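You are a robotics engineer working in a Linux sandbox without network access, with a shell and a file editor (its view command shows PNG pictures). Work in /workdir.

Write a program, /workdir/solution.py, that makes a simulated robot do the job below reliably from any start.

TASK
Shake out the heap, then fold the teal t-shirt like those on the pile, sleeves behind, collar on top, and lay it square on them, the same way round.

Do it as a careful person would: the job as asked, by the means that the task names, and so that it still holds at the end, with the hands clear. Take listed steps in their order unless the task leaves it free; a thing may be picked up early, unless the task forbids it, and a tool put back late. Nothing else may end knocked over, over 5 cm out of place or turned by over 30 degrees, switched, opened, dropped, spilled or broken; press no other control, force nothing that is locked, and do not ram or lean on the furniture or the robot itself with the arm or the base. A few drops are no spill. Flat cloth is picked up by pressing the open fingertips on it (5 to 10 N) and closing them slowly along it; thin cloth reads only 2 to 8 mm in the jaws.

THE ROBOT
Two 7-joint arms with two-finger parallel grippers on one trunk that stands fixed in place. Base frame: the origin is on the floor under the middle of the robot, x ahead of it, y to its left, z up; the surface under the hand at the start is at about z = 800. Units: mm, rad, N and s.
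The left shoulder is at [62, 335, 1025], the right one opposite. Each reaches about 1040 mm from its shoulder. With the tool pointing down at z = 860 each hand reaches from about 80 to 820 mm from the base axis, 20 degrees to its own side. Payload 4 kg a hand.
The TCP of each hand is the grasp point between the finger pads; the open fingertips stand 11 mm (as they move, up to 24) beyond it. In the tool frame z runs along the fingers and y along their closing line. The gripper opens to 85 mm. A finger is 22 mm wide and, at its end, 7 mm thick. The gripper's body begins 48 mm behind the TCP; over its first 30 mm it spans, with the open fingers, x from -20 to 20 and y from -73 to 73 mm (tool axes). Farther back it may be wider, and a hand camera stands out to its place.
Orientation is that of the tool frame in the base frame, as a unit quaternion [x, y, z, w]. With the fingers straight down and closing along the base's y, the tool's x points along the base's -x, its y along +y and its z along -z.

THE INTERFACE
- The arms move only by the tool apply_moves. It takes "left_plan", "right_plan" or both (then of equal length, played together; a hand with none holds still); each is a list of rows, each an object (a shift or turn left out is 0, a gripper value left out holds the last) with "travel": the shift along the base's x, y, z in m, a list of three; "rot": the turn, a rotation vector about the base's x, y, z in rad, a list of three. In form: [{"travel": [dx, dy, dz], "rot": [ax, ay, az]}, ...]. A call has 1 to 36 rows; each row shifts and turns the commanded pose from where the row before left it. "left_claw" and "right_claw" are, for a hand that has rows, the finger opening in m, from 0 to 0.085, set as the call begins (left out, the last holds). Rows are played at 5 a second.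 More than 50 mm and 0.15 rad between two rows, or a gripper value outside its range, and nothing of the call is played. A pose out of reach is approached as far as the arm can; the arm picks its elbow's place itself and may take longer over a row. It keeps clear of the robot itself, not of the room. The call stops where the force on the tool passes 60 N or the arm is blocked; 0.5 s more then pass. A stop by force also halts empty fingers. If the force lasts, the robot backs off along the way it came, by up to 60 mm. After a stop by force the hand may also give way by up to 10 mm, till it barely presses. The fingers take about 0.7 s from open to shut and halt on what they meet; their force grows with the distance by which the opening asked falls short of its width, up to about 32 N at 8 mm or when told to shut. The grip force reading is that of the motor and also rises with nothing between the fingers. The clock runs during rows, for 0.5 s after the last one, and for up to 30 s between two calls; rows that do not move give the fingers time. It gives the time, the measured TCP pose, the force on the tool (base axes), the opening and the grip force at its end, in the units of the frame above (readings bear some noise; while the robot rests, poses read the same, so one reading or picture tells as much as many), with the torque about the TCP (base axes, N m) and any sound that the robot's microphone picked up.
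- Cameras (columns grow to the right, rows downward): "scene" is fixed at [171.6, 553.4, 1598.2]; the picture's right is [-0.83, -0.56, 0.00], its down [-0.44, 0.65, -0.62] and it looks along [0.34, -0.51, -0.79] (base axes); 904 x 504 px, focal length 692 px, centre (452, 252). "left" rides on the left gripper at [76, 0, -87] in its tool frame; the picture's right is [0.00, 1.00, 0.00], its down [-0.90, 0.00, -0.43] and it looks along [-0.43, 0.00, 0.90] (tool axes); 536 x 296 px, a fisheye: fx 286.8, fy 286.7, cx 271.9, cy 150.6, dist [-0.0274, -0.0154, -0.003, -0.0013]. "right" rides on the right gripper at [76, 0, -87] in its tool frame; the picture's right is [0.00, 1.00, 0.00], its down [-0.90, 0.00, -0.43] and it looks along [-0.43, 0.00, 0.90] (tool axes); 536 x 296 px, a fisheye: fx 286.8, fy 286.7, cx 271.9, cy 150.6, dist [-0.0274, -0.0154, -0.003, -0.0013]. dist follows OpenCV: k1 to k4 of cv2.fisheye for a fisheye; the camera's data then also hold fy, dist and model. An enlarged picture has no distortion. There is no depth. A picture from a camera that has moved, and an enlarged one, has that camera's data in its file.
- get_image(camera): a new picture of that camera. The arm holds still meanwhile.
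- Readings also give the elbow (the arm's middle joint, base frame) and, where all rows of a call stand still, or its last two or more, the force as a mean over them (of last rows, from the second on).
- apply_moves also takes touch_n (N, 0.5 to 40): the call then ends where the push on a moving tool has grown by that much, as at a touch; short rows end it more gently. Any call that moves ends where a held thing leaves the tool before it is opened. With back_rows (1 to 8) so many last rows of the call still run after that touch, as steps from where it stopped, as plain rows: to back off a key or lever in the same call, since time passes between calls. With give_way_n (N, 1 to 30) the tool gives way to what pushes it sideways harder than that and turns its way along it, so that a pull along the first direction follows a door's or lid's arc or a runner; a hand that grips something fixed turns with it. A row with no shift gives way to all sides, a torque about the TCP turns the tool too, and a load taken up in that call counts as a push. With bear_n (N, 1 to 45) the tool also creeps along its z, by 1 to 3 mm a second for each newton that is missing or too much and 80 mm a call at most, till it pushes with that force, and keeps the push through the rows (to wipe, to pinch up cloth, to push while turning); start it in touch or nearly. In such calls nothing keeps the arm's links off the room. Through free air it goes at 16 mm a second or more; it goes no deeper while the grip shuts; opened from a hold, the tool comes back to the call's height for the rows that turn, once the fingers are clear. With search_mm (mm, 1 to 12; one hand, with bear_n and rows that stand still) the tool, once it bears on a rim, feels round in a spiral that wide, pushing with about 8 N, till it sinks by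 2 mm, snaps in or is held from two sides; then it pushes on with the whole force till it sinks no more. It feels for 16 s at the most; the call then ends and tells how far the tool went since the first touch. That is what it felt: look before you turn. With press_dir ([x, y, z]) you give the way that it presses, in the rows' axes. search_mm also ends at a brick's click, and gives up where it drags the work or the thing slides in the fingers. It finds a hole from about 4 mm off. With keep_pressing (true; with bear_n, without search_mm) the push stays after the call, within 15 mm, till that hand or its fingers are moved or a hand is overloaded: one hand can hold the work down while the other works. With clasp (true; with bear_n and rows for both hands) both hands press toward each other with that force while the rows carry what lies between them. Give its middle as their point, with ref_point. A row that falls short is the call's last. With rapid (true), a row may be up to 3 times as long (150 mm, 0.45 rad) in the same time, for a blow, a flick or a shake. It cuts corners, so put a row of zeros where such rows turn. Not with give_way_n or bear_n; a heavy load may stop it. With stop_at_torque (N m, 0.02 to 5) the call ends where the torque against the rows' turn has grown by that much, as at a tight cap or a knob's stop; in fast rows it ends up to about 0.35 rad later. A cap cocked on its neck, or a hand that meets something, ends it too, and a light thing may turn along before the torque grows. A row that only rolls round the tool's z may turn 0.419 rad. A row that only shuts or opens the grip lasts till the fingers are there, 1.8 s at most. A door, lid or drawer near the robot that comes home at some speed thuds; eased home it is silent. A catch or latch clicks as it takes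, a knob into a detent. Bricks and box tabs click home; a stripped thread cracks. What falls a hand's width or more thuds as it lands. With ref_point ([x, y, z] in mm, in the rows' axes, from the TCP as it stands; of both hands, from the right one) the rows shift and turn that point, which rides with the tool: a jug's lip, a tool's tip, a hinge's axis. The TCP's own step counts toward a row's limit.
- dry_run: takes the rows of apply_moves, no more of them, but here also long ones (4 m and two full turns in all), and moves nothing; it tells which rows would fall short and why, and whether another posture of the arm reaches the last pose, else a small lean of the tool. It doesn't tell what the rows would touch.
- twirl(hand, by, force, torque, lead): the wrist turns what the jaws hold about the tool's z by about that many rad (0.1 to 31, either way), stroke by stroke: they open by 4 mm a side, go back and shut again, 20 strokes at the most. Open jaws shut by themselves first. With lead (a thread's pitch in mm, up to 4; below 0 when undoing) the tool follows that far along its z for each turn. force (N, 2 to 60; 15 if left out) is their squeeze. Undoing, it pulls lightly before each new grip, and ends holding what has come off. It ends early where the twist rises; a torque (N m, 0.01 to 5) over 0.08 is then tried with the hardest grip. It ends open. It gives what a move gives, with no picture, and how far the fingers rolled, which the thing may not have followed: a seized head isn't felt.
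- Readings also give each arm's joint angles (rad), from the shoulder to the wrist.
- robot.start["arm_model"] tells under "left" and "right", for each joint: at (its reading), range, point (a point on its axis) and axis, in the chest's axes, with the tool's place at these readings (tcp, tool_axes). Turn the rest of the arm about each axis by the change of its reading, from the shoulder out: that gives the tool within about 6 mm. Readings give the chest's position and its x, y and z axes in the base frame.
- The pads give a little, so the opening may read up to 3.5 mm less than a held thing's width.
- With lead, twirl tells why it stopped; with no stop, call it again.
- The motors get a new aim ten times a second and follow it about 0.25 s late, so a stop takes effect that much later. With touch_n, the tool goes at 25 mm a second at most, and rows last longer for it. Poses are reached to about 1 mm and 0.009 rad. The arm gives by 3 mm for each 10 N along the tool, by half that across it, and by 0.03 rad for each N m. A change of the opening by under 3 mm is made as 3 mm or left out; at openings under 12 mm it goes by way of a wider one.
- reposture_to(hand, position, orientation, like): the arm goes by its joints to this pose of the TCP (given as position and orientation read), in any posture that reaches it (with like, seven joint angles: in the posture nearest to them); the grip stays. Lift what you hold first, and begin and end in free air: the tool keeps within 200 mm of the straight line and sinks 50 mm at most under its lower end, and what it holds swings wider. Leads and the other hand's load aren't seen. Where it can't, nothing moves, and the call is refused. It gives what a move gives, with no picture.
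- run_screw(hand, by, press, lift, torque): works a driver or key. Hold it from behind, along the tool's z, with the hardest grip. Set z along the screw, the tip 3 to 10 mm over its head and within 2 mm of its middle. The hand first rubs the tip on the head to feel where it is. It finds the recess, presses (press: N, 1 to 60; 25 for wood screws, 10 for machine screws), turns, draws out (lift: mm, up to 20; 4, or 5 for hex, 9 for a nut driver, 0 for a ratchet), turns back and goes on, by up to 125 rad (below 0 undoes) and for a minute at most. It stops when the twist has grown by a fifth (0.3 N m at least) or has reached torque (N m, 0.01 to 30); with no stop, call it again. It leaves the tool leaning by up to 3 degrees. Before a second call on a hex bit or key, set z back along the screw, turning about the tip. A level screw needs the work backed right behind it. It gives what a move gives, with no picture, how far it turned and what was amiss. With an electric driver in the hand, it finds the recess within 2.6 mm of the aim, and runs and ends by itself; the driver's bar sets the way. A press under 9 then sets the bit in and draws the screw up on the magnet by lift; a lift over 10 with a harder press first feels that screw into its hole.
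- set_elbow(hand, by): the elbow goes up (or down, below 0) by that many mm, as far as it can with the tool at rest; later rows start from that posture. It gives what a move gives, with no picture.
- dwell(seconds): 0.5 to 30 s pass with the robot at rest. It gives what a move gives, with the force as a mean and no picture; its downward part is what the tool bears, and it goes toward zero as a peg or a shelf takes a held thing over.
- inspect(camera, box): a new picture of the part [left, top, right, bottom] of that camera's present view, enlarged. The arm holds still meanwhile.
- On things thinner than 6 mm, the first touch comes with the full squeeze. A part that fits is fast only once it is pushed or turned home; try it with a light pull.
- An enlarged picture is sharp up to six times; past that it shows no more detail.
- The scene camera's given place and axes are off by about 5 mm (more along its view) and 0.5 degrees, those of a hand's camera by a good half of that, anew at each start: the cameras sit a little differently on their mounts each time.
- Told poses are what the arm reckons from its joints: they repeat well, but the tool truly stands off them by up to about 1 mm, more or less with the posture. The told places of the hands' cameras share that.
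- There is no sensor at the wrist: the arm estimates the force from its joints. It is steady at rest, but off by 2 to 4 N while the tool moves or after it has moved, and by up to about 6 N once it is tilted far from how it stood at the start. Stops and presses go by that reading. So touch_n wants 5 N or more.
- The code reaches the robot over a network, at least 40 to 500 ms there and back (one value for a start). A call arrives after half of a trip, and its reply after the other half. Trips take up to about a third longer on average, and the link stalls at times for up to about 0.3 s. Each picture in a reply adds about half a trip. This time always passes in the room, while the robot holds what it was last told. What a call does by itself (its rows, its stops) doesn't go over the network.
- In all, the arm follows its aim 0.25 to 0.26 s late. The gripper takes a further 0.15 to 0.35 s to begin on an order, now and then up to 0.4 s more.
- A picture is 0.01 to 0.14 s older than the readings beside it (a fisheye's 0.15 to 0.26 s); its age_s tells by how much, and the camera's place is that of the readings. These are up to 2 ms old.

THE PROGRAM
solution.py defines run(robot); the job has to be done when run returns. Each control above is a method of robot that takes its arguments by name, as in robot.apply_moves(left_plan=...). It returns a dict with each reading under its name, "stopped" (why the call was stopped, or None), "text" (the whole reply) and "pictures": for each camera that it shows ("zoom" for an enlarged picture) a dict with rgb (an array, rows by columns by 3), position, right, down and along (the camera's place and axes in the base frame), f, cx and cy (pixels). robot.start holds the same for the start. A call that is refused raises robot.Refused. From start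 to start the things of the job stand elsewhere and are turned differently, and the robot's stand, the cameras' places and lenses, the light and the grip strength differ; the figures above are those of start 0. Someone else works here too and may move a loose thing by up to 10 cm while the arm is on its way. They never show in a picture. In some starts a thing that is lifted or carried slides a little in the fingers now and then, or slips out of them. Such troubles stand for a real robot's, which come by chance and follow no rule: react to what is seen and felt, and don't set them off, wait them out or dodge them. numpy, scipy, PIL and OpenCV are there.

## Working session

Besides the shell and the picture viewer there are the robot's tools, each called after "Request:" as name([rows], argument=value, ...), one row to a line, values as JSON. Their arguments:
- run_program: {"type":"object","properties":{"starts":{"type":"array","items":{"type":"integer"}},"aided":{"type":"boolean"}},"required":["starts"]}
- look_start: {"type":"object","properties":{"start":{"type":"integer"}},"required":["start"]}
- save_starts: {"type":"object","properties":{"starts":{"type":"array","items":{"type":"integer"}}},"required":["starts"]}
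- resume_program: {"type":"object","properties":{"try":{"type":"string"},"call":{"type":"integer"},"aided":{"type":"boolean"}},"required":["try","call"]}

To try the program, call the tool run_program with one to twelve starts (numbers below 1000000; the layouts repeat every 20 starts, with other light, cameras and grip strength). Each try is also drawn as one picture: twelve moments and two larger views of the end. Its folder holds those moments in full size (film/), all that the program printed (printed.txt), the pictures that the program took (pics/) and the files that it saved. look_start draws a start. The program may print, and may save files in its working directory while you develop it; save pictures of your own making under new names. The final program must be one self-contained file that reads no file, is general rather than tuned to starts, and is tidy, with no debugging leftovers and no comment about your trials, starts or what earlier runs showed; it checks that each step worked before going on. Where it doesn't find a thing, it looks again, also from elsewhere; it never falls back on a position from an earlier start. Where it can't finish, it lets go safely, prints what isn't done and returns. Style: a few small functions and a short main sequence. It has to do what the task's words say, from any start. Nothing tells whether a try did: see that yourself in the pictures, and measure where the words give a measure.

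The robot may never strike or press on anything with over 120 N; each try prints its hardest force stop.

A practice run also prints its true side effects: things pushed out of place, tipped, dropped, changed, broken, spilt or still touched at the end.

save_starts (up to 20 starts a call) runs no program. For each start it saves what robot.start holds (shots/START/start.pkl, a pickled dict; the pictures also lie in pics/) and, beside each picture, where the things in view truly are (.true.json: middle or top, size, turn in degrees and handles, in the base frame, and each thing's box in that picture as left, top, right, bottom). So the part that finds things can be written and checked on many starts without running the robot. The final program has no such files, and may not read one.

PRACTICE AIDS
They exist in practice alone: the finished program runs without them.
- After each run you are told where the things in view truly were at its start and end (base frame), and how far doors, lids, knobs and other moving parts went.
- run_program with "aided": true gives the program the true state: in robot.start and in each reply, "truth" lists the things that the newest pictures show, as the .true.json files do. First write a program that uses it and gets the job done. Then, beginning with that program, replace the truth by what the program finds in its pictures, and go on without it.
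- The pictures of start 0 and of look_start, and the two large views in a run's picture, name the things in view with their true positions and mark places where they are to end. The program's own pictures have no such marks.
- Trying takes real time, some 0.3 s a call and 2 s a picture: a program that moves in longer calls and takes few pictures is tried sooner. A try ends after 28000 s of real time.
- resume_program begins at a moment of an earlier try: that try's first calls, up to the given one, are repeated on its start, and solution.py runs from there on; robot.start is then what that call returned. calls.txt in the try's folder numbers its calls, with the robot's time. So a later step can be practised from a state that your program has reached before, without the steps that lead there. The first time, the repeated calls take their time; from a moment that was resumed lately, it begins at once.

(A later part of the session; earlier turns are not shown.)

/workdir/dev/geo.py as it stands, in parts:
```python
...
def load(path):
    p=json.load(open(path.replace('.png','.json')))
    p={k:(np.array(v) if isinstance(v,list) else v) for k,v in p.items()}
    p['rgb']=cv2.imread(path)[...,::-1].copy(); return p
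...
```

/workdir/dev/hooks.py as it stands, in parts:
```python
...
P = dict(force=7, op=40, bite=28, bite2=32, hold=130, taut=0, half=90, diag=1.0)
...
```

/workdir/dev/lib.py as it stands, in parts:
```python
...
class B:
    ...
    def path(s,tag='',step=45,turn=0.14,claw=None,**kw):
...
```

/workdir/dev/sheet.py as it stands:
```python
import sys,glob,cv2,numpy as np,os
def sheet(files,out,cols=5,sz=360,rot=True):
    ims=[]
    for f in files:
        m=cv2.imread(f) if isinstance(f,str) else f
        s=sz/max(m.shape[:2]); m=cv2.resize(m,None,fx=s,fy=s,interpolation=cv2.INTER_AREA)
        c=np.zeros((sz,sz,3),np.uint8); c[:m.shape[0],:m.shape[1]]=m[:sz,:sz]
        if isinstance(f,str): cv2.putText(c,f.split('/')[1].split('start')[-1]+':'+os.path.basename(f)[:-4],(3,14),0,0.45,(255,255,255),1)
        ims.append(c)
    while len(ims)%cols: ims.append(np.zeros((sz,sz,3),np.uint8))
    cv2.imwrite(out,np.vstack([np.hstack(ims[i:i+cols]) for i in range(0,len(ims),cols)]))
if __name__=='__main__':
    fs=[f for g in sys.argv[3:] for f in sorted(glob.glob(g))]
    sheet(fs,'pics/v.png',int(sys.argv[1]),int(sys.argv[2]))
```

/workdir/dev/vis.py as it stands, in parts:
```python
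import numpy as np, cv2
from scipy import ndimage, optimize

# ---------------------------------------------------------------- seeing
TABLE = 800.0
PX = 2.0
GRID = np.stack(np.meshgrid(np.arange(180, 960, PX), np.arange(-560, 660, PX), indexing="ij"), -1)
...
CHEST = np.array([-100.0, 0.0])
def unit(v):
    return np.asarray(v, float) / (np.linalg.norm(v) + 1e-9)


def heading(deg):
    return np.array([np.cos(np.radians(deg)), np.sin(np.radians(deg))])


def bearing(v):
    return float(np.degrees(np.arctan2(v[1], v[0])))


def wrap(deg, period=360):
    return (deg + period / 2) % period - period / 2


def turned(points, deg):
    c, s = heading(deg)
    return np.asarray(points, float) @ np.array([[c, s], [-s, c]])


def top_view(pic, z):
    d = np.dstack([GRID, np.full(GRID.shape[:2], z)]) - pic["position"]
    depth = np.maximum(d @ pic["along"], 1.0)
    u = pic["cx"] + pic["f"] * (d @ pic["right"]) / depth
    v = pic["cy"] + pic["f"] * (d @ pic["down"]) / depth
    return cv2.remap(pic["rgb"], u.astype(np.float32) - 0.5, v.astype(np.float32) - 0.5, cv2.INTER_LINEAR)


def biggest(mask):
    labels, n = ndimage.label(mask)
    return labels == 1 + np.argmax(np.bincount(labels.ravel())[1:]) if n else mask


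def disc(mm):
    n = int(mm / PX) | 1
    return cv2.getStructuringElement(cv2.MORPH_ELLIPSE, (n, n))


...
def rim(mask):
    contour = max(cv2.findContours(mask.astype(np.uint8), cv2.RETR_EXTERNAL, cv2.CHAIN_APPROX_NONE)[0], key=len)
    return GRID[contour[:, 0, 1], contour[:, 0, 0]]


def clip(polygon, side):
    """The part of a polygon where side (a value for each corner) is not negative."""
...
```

View /workdir/pics/v.png

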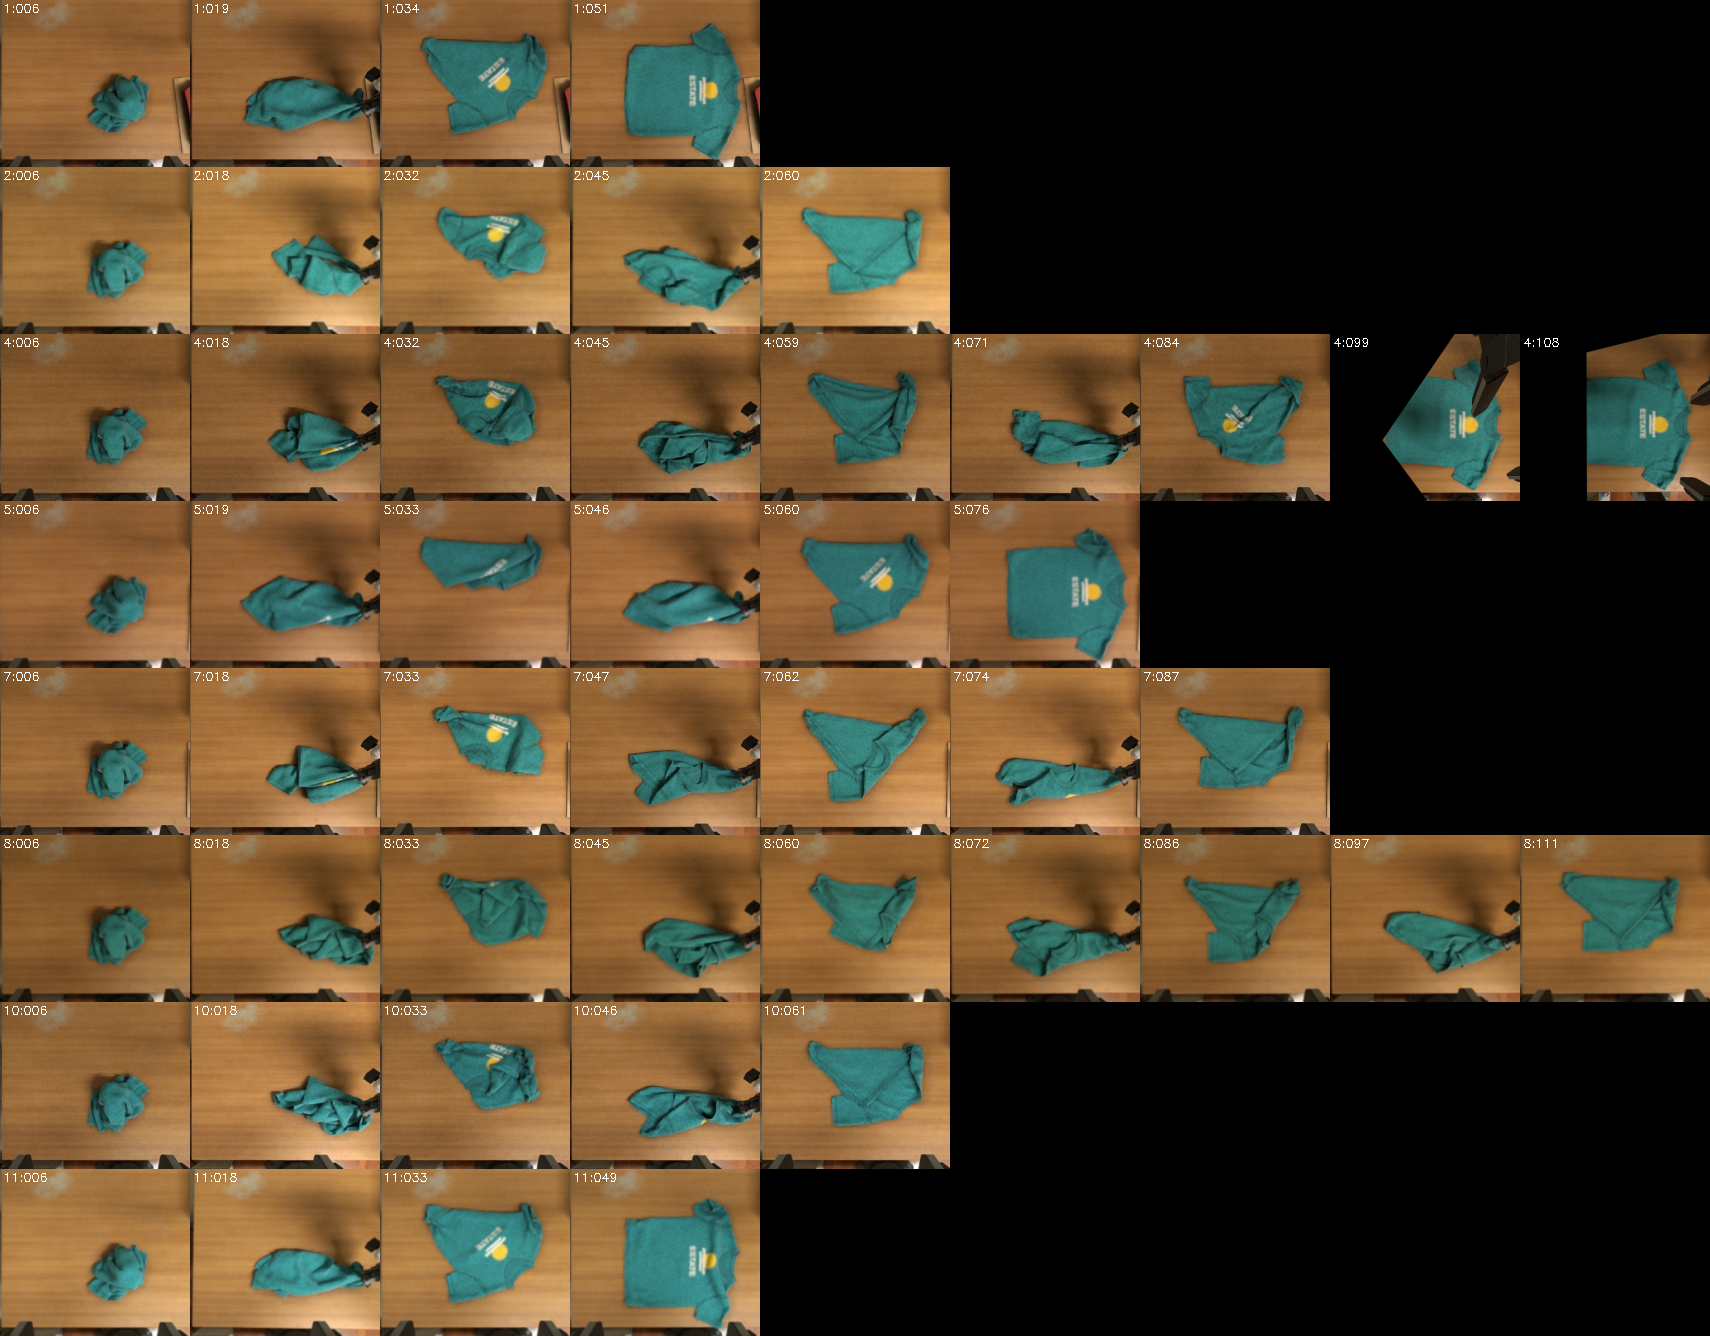

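View /workdir/start0/pics/000_scene.png

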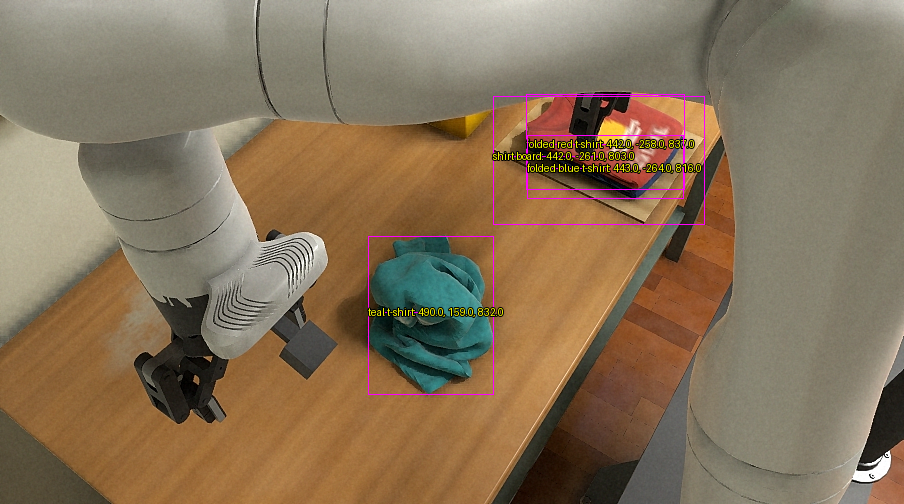

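```bash
cd /workdir && ls runs/004_start1/pics runs/004_start10/pics | head -80; cat runs/005_start4/calls.txt | sed -n 66,82p | cut -c1-400; python3 - <<'E'
import pickle,numpy as np
s=pickle.load(open('shots/0/start.pkl','rb'))
for h in ('left','right'):
    m=s['arm_model'][h]; print(h, np.round(m['range'],2).tolist()); print(np.round(m['at'],2)); print(np.round(m['point']).tolist()); print(np.round(m['axis'],2).tolist()); print(m['tcp'],m['tool_axes'])
print(s.keys())
E
cat shots/0/pics/*right*.true.json | head -c 3000
```

```text
runs/004_start1/pics:
000_left.json
000_left.png
000_right.json
000_right.png
000_scene.json
000_scene.png
005_zoom.json
005_zoom.png
006_zoom.json
006_zoom.png
018_zoom.json
018_zoom.png
031_zoom.json
031_zoom.png
042_zoom.json
042_zoom.png

runs/004_start10/pics:
000_left.json
000_left.png
000_right.json
000_right.png
000_scene.json
000_scene.png
005_zoom.json
005_zoom.png
006_zoom.json
006_zoom.png
018_zoom.json
018_zoom.png
031_zoom.json
031_zoom.png
042_zoom.json
042_zoom.png
66 162.7 s apply_moves
67 164.3 s apply_moves
68 165.7 s apply_moves
69 168.7 s apply_moves
70 173.2 s apply_moves
71 176.6 s apply_moves
72 179.9 s apply_moves
73 181.2 s apply_moves
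74 182.4 s apply_moves
75 184.3 s apply_moves
76 184.3 s inspect
77 186.4 s apply_moves
78 187.2 s apply_moves
79 188.8 s apply_moves
80 190.1 s apply_moves
81 191.5 s apply_moves
82 192.3 s apply_moves
left [[-3.05, 3.05], [-2.2, 2.2], [-3.05, 3.05], [0.03, 2.53], [-3.05, 3.05], [-2.04, 2.04], [-3.05, 3.05]]
[ 0.35  0.27  0.82  1.41 -0.19  1.55 -2.69]
[[60.0, 330.0, -128.0], [62.0, 335.0, 0.0], [116.0, 322.0, 203.0], [171.0, 297.0, 405.0], [361.0, 383.0, 400.0], [456.0, 430.0, 398.0], [456.0, 430.0, 230.0]]
[[0.0, 0.0, -1.0], [0.34, 0.94, 0.0], [0.25, -0.09, 0.96], [-0.43, 0.88, 0.19], [0.9, 0.44, -0.02], [-0.44, 0.9, 0.0], [0.0, 0.0, -1.0]]
[456.3, 430.3, 88.1] [[-1.0, -0.0003, -0.0005], [-0.0003, 1.0, 0.0022], [0.0005, 0.0022, -1.0]]
right [[-3.05, 3.05], [-2.2, 2.2], [-3.05, 3.05], [0.03, 2.53], [-3.05, 3.05], [-2.04, 2.04], [-3.05, 3.05]]
[ 0.61  0.29 -0.16  1.54  0.05  1.32  2.37]
[[60.0, -330.0, -128.0], [63.0, -334.0, 0.0], [115.0, -306.0, 202.0], [159.0, -268.0, 404.0], [300.0, -122.0, 353.0], [373.0, -50.0, 327.0], [373.0, -50.0, 159.0]]
[[0.0, 0.0, 1.0], [-0.57, 0.82, 0.0], [-0.23, -0.16, -0.96], [-0.69, 0.72, 0.04], [-0.69, -0.68, 0.25], [-0.7, 0.72, -0.0], [-0.0, 0.0, 1.0]]
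[372.7, -50.0, 17.2] [[-1.0, -0.0005, -0.0001], [-0.0005, 1.0, -0.001], [0.0001, -0.001, -1.0]]
dict_keys(['stopped', 'text', 'time', 'left_position', 'left_orientation', 'left_wrist_force', 'left_torque', 'left_opening', 'left_finger_force', 'left_joint angles', 'left_elbow', 'right_position', 'right_orientation', 'right_wrist_force', 'right_torque', 'right_opening', 'right_finger_force', 'right_joint angles', 'right_elbow', 'chest position', 'chest axes', 'pictures', 'arm_model'])
{"time_s": 0.0, "things": [{"name": "teal t-shirt", "centre": [490.0, 159.0, 832.0], "corners": [[389.0, 210.0, 804.0], [538.0, 42.0, 808.0], [589.0, 115.0, 802.0], [419.0, 259.0, 804.0]], "top_z": 911.0, "own_corners": [[411.0, 155.0, 801.0], [483.0, 163.0, 801.0], [539.0, 61.0, 801.0], [435.0, 236.0, 801.0]], "lies_open": 0.21, "neck": [574.0, 137.0, 805.0], "box": [333, 106, 475, 255]}, {"name": "folded red t-shirt", "centre": [442.0, -258.0, 837.0], "size": [189.0, 229.0, 21.0], "yaw": -91.0, "tilt": 0, "foot_top_z": [827.0, 848.0], "box": [50, 60, 182, 226]}, {"name": "folded blue t-shirt", "centre": [443.0, -264.0, 816.0], "size": [189.0, 229.0, 21.0], "yaw": -92.0, "tilt": 0, "foot_top_z": [804.0, 828.0], "box": [56, 54, 184, 207]}, {"name": "shirt board", "centre": [442.0, -261.0, 803.0], "size": [220.0, 270.0, 6.0], "yaw": -92.0, "tilt": 0, "foot_top_z": [800.0, 806.0], "box": [46, 33, 205, 229]}]}
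```

```bash
cd /workdir && python3 - <<'E'
import sys; sys.path.insert(0,'dev')
from geo import *
ims=[]
for r in ('004_start1','004_start10','004_start16'):
    for n in ('005','006','018','031','042'):
        try:
            p=load(f'runs/{r}/pics/{n}_zoom.png'); print(r,n,np.round(p['position']),p['rgb'].shape)
        except Exception as e: print(r,n,e)
E
python3 dev/sheet.py 5 380 'runs/004_start1/pics/*zoom.png' 'runs/004_start16/pics/*zoom.png'
```

```text
004_start1 005 [ 414.  230. 1442.] (536, 536, 3)
004_start1 006 [ 442. -250. 1312.] (536, 536, 3)
004_start1 018 [ 414.  229. 1442.] (536, 536, 3)
004_start1 031 [ 412.  231. 1442.] (536, 536, 3)
004_start1 042 [ 413.  230. 1441.] (536, 536, 3)
004_start10 005 [ 413.  230. 1442.] (536, 536, 3)
004_start10 006 [ 442. -250. 1312.] (536, 536, 3)
004_start10 018 [ 414.  230. 1442.] (536, 536, 3)
004_start10 031 [ 413.  230. 1442.] (536, 536, 3)
004_start10 042 [ 414.  229. 1441.] (536, 536, 3)
004_start16 005 [ 413.  230. 1442.] (536, 536, 3)
004_start16 006 [ 443. -250. 1312.] (536, 536, 3)
004_start16 018 [ 412.  228. 1441.] (536, 536, 3)
004_start16 031 [ 412.  229. 1443.] (536, 536, 3)
004_start16 042 [ 413.  230. 1442.] (536, 536, 3)
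```

View /workdir/pics/v.png

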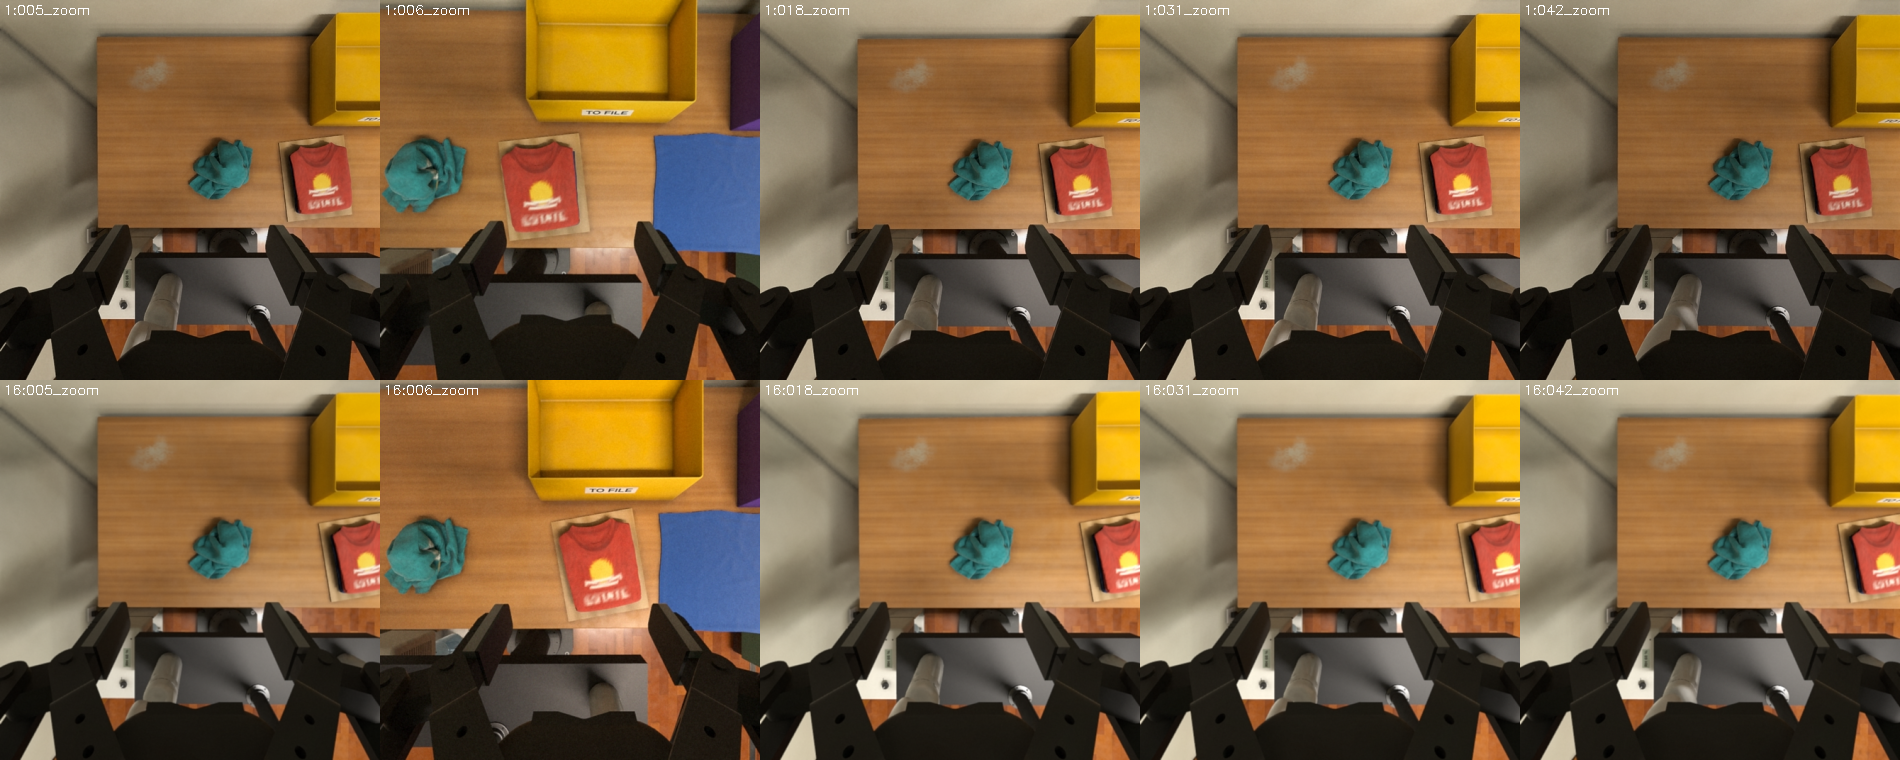

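```bash
cd /workdir && cat > dev/mot.py <<'E'

# ---------------------------------------------------------------- moving
# A hand's pose is [x, y, z of the closed fingertips, lean along x, lean along y, yaw], in mm and degrees.
# At yaw 0 the camera is on the far side and the fingers close along y.
HANDS = ("left", "right")
SHOULDER = {"left": np.array([62.0, 335.0, 1025.0]), "right": np.array([62.0, -335.0, 1025.0])}
TIP, WRIST, UPPER_ARM, FOREARM = 23.0, 333.0, 420.0, 314.0
TOOL_PARTS, PART_RADII = np.array([(85, 0, -110), (0, 0, -110), (0, 0, -220), (0, 0, -WRIST)]), np.array([25, 60, 55, 55])
SHELF_X, SHELF_Z = 635.0, 1320.0
SLOW, BRISK, FAST = 28, 45, 110


class Trouble(Exception):
    """A step did not work."""


def leaning(lean):
    return Rotation.from_rotvec(np.radians([lean[1], -lean[0], 0]))


def orientation(pose):
    return leaning(pose[3:5]) * Rotation.from_euler("xz", [180, pose[5]], degrees=True)


def tcp(pose):
    return pose[:3] - TIP * orientation(pose).apply([0, 0, 1])


def outward(hand, point):
    return bearing(np.asarray(point[:2]) - SHOULDER[hand][:2])


def comfortable(hand, pose):
    """Whether the arm takes this pose well inside its limits and clear of the shelf."""
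    turn = orientation(pose)
    along = turn.apply([0, 0, 1])
    arm = pose[:3] - WRIST * along - SHOULDER[hand]
    reach, ahead = np.linalg.norm(arm), heading(outward(hand, pose))
    if not 270 < reach < 695:
        return False
    rise = np.arctan2(arm[2], arm[:2] @ ahead) - np.arccos((reach**2 + FOREARM**2 - UPPER_ARM**2) / (2 * reach * FOREARM))
    bend = np.arccos(np.r_[np.cos(rise) * ahead, np.sin(rise)] @ along)
    x, _, z = (pose[:3] + turn.apply(TOOL_PARTS)).T + PART_RADII
    return bend < 1.85 and np.all(x - SHELF_X < 3 * np.maximum(SHELF_Z - z, 0))


def tilts(hand, tips, most):
    """Tilts in the order of preference: a hand that works in front of the other one leans back from it."""
    gap = sum(np.subtract(tip[:2], tips[hand][:2]) for tip in tips.values())
    return sorted(range(0, most + 1, 2), key=lambda tilt: abs(tilt - 26 * max(unit(gap)[0], 0)))


def carrying(hand, places):
    """The pose for places[hand], which is (x, y, z, yaw)."""
    *tip, yaw = places[hand]
    for tilt in tilts(hand, places, 90):
        pose = np.r_[tip, tilt * heading(outward(hand, tip)), yaw]
        if comfortable(hand, pose):
            return pose
    raise Trouble(f"the {hand} hand cannot reach {np.round(tip)}")


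def pinching(hand, grips, z, turn):
    """The pose with both fingertips on grips[hand], closing as nearly along its direction as the reach allows.

    The yaw leaves the wrist room for the turn that is to follow."""
    spot, across = grips[hand]
    out = outward(hand, spot)
    for share in np.linspace(1, 0, 7):
        toward = out + share * wrap(bearing(across) + 90 - out, 180)
        yaw = out - turn / 2 + wrap(toward - out + turn / 2, 180)
        for tilt in tilts(hand, {h: grip[0] for h, grip in grips.items()}, 50):
            heel = 11 * min(tilt / 10, 1) * heading(tilt)
            pose = np.r_[spot + heel[0] * heading(toward), z + heel[1], tilt * heading(toward), yaw]
            if comfortable(hand, pose):
                return pose
    raise Trouble(f"the {hand} hand cannot reach {np.round(spot)}")


def raised(pose, by):
    return pose + by * np.eye(len(pose))[2]


class Arms:
    """The two arms, and their newest readings."""

    def __init__(self, robot):
        self.robot, self.now = robot, dict(robot.start)

    def call(self, name, **args):
        try:
            reply = getattr(self.robot, name)(**args)
        except self.robot.Refused as why:
            raise Trouble(why) from None
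        self.now.update(reply)
        if reply.get("stopped"):
            raise Trouble(reply["stopped"])
        return reply

    def pose(self, hand):
        turn = Rotation.from_quat(self.now[hand + "_orientation"])
        along = turn.apply([0, 0, 1])
        tip = self.now[hand + "_position"] + TIP * along
        lean = unit(along[:2]) * np.degrees(np.arccos(np.clip(-along[2], -1, 1)))
        out = outward(hand, tip)
        return np.r_[tip, lean, out + wrap(bearing((leaning(lean).inv() * turn).apply([1, 0, 0])) - out)]

    def place(self, hand):
        return self.pose(hand)[[0, 1, 2, 5]]

    def holds(self, hand):
        return 1.2 < self.now[hand + "_opening"] < 28

    def play(self, rows, opening=None, **options):
        if opening is not None:
            options.update({hand + "_claw": opening / 1000 for hand in rows})
        for first in range(0, len(next(iter(rows.values()))), 36):
            self.call("apply_moves", **{hand + "_plan": r[first:first + 36] for hand, r in rows.items()}, **options)

    def stay(self, hands, count=1, opening=None, **options):
        self.play({hand: [{"travel": [0, 0, 0]}] * count for hand in hands}, opening, **options)

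    def move(self, paths, step=BRISK, opening=None):
        """Go through the given poses, all hands in time with each other."""
        swing = 7.5 * max(step / BRISK, 1)
        track = [np.array([self.pose(hand) for hand in paths])]
        for goal in np.stack(list(paths.values()), 1):
            leg = goal - track[-1]
            count = max(np.linalg.norm(leg[:, :3], axis=1).max() / step, np.linalg.norm(leg[:, 3:], axis=1).max() / swing)
            track += list(np.linspace(track[-1], goal, int(count) + 2)[1:])
        rows = {hand: [{"travel": ((tcp(b) - tcp(a)) / 1000).tolist(), "rot": (orientation(b) * orientation(a).inv()).as_rotvec().tolist()}
                       for a, b in zip(poses, poses[1:])] for hand, poses in zip(paths, np.stack(track, 1))}
        self.play(rows, opening, rapid=step > BRISK)
        for hand, path in paths.items():
            if np.abs(self.pose(hand) - path[-1]).max() > 15:
                raise Trouble(f"the {hand} hand fell short")

    def route(self, paths, step):
        """Poses along straight legs through the given places (x, y, z, yaw), close enough to each other to be safe."""
        places = [np.array([self.place(hand) for hand in paths])]
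        for goal in np.stack(list(paths.values()), 1):
            count = np.linalg.norm((goal - places[-1])[:, :3], axis=1).max() / (0.95 * step)
            places += list(np.linspace(places[-1], goal, int(count) + 2)[1:])
        return {hand: [carrying(hand, dict(zip(paths, p))) for p in places[1:]] for hand in paths}

    def reach(self, poses, opening=None):
        """Take empty hands to the given poses."""
        paths = self.route({hand: [pose[[0, 1, 2, 5]]] for hand, pose in poses.items()}, FAST)
        self.move({hand: path[:-1] + [poses[hand]] for hand, path in paths.items()}, FAST, opening)

    def carry(self, paths, step=BRISK):
        self.move(self.route(paths, step), step)
        self.check_hold(paths)

    def check_hold(self, hands):
        for hand in hands:
            if not self.holds(hand):
                raise Trouble(f"the {hand} hand holds no cloth")

    def pinch(self, grips, opening, z=TABLE, turn=0, above=7):
        """Press the open fingertips on the cloth and close them. A grip is (spot, closing direction)."""
        poses = {hand: pinching(hand, grips, z, turn) for hand in grips}
        self.reach({hand: raised(pose, 90) for hand, pose in poses.items()}, opening)
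        self.move({hand: [raised(pose, above + 18), raised(pose, above)] for hand, pose in poses.items()})
        press = dict(bear_n=P["force"], press_dir=[0, 0, -1])
        self.stay(poses, 5 + above // 5, **press)
        self.stay(poses, 1, 0, **press)
        self.check_hold(poses)

    def let_go(self, hands, opening=36):
        self.stay(hands, 1, opening)
        self.move(self.route({hand: [raised(self.place(hand), 70)] for hand in hands}, BRISK))

    def shake(self, hands):
        jolt = [{"travel": [0, 0, dz]} for dz in (-0.11, 0, 0.11, 0)]
        self.play({hand: jolt * 2 for hand in hands}, rapid=True)
        self.check_hold(hands)

    def picture(self, hand, box=(68, 0, 468, 296)):
        return self.call("inspect", camera=hand, box=list(box))["pictures"]["zoom"]
E
python3 - <<'E'
import re
s=open('/workdir/dev/vis.py').read()
s=s.replace("from scipy import ndimage, optimize\n","from scipy import ndimage, optimize\nfrom scipy.spatial.transform import Rotation\n")
s+='''

def to_shirt(pose, points):
    return turned(np.asarray(points, float) - pose[:2], -pose[2]) + CHEST


def pile_face(pic, z):
    """Middle, heading and size of the top shirt of the pile, taken to lie at height z."""
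    hue, sat, val = np.moveaxis(cv2.cvtColor(top_view(pic, z), cv2.COLOR_RGB2HSV).astype(int), -1, 0)
    red = cv2.morphologyEx((((hue < 7) | (hue > 168)) & (sat > 110) & (val > 40) & ON_TABLE).astype(np.uint8), cv2.MORPH_OPEN, disc(6))
    face = ndimage.binary_fill_holes(biggest(cv2.morphologyEx(red, cv2.MORPH_CLOSE, disc(14)) > 0))
    lettering = ndimage.binary_erosion(face, iterations=3) & (sat < 0.6 * np.median(sat[face])) if face.any() else face
    if face.sum() * PX**2 < 25000 or not lettering.any():
        return None
    middle, size, turn = cv2.minAreaRect(rim(face).astype(np.float32))
    if size[0] < size[1]:
        size, turn = size[::-1], turn + 90
    if (middle - GRID[lettering].mean(0)) @ heading(turn) < 0:
        turn += 180
    return np.array(middle), wrap(turn), np.array(size) + PX
'''
s=s.replace("HALF = ","ON_TABLE = GRID[..., 0] > 290\nHALF = ",1)
open('/workdir/dev/vis.py','w').write(s)
E
cat > dev/t3.py <<'E'
import sys,glob,json; sys.path.insert(0,'dev')
from geo import load,save
from vis import *
for r,k in (('004_start1',1),('004_start10',10),('004_start16',16)):
    T=[t for t in json.load(open(glob.glob(f'shots/{k}/pics/*right*.true.json')[0]))['things'] if 'red' in t['name']]
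    print(T and (T[0]['centre'],T[0]['yaw']+90), pile_face(load(f'runs/{r}/pics/006_zoom.png'),848), pile_face(load(f'runs/{r}/pics/005_zoom.png'),848))
E
python3 dev/t3.py
```

```text
([455.0, -168.0, 837.0], 7.0) (array([ 451.95120239, -163.56097412]), 6.340191841125488, array([214.47026062, 179.57389832])) (array([ 453.13513184, -170.81083679]), 9.462321281433105, array([219.66426086, 180.86610413]))
([450.0, -262.0, 837.0], 2.0) (array([ 446.63354492, -261.88793945]), 2.436648368835449, array([213.29811096, 176.56542969])) (array([ 449.14035034, -260.36911011]), 2.38594388961792, array([216.39730835, 184.50830078]))
([459.0, -310.0, 837.0], 10.0) (array([ 458.1882019 , -312.84710693]), 12.52880859375, array([219.79814148, 178.58135986])) None
```

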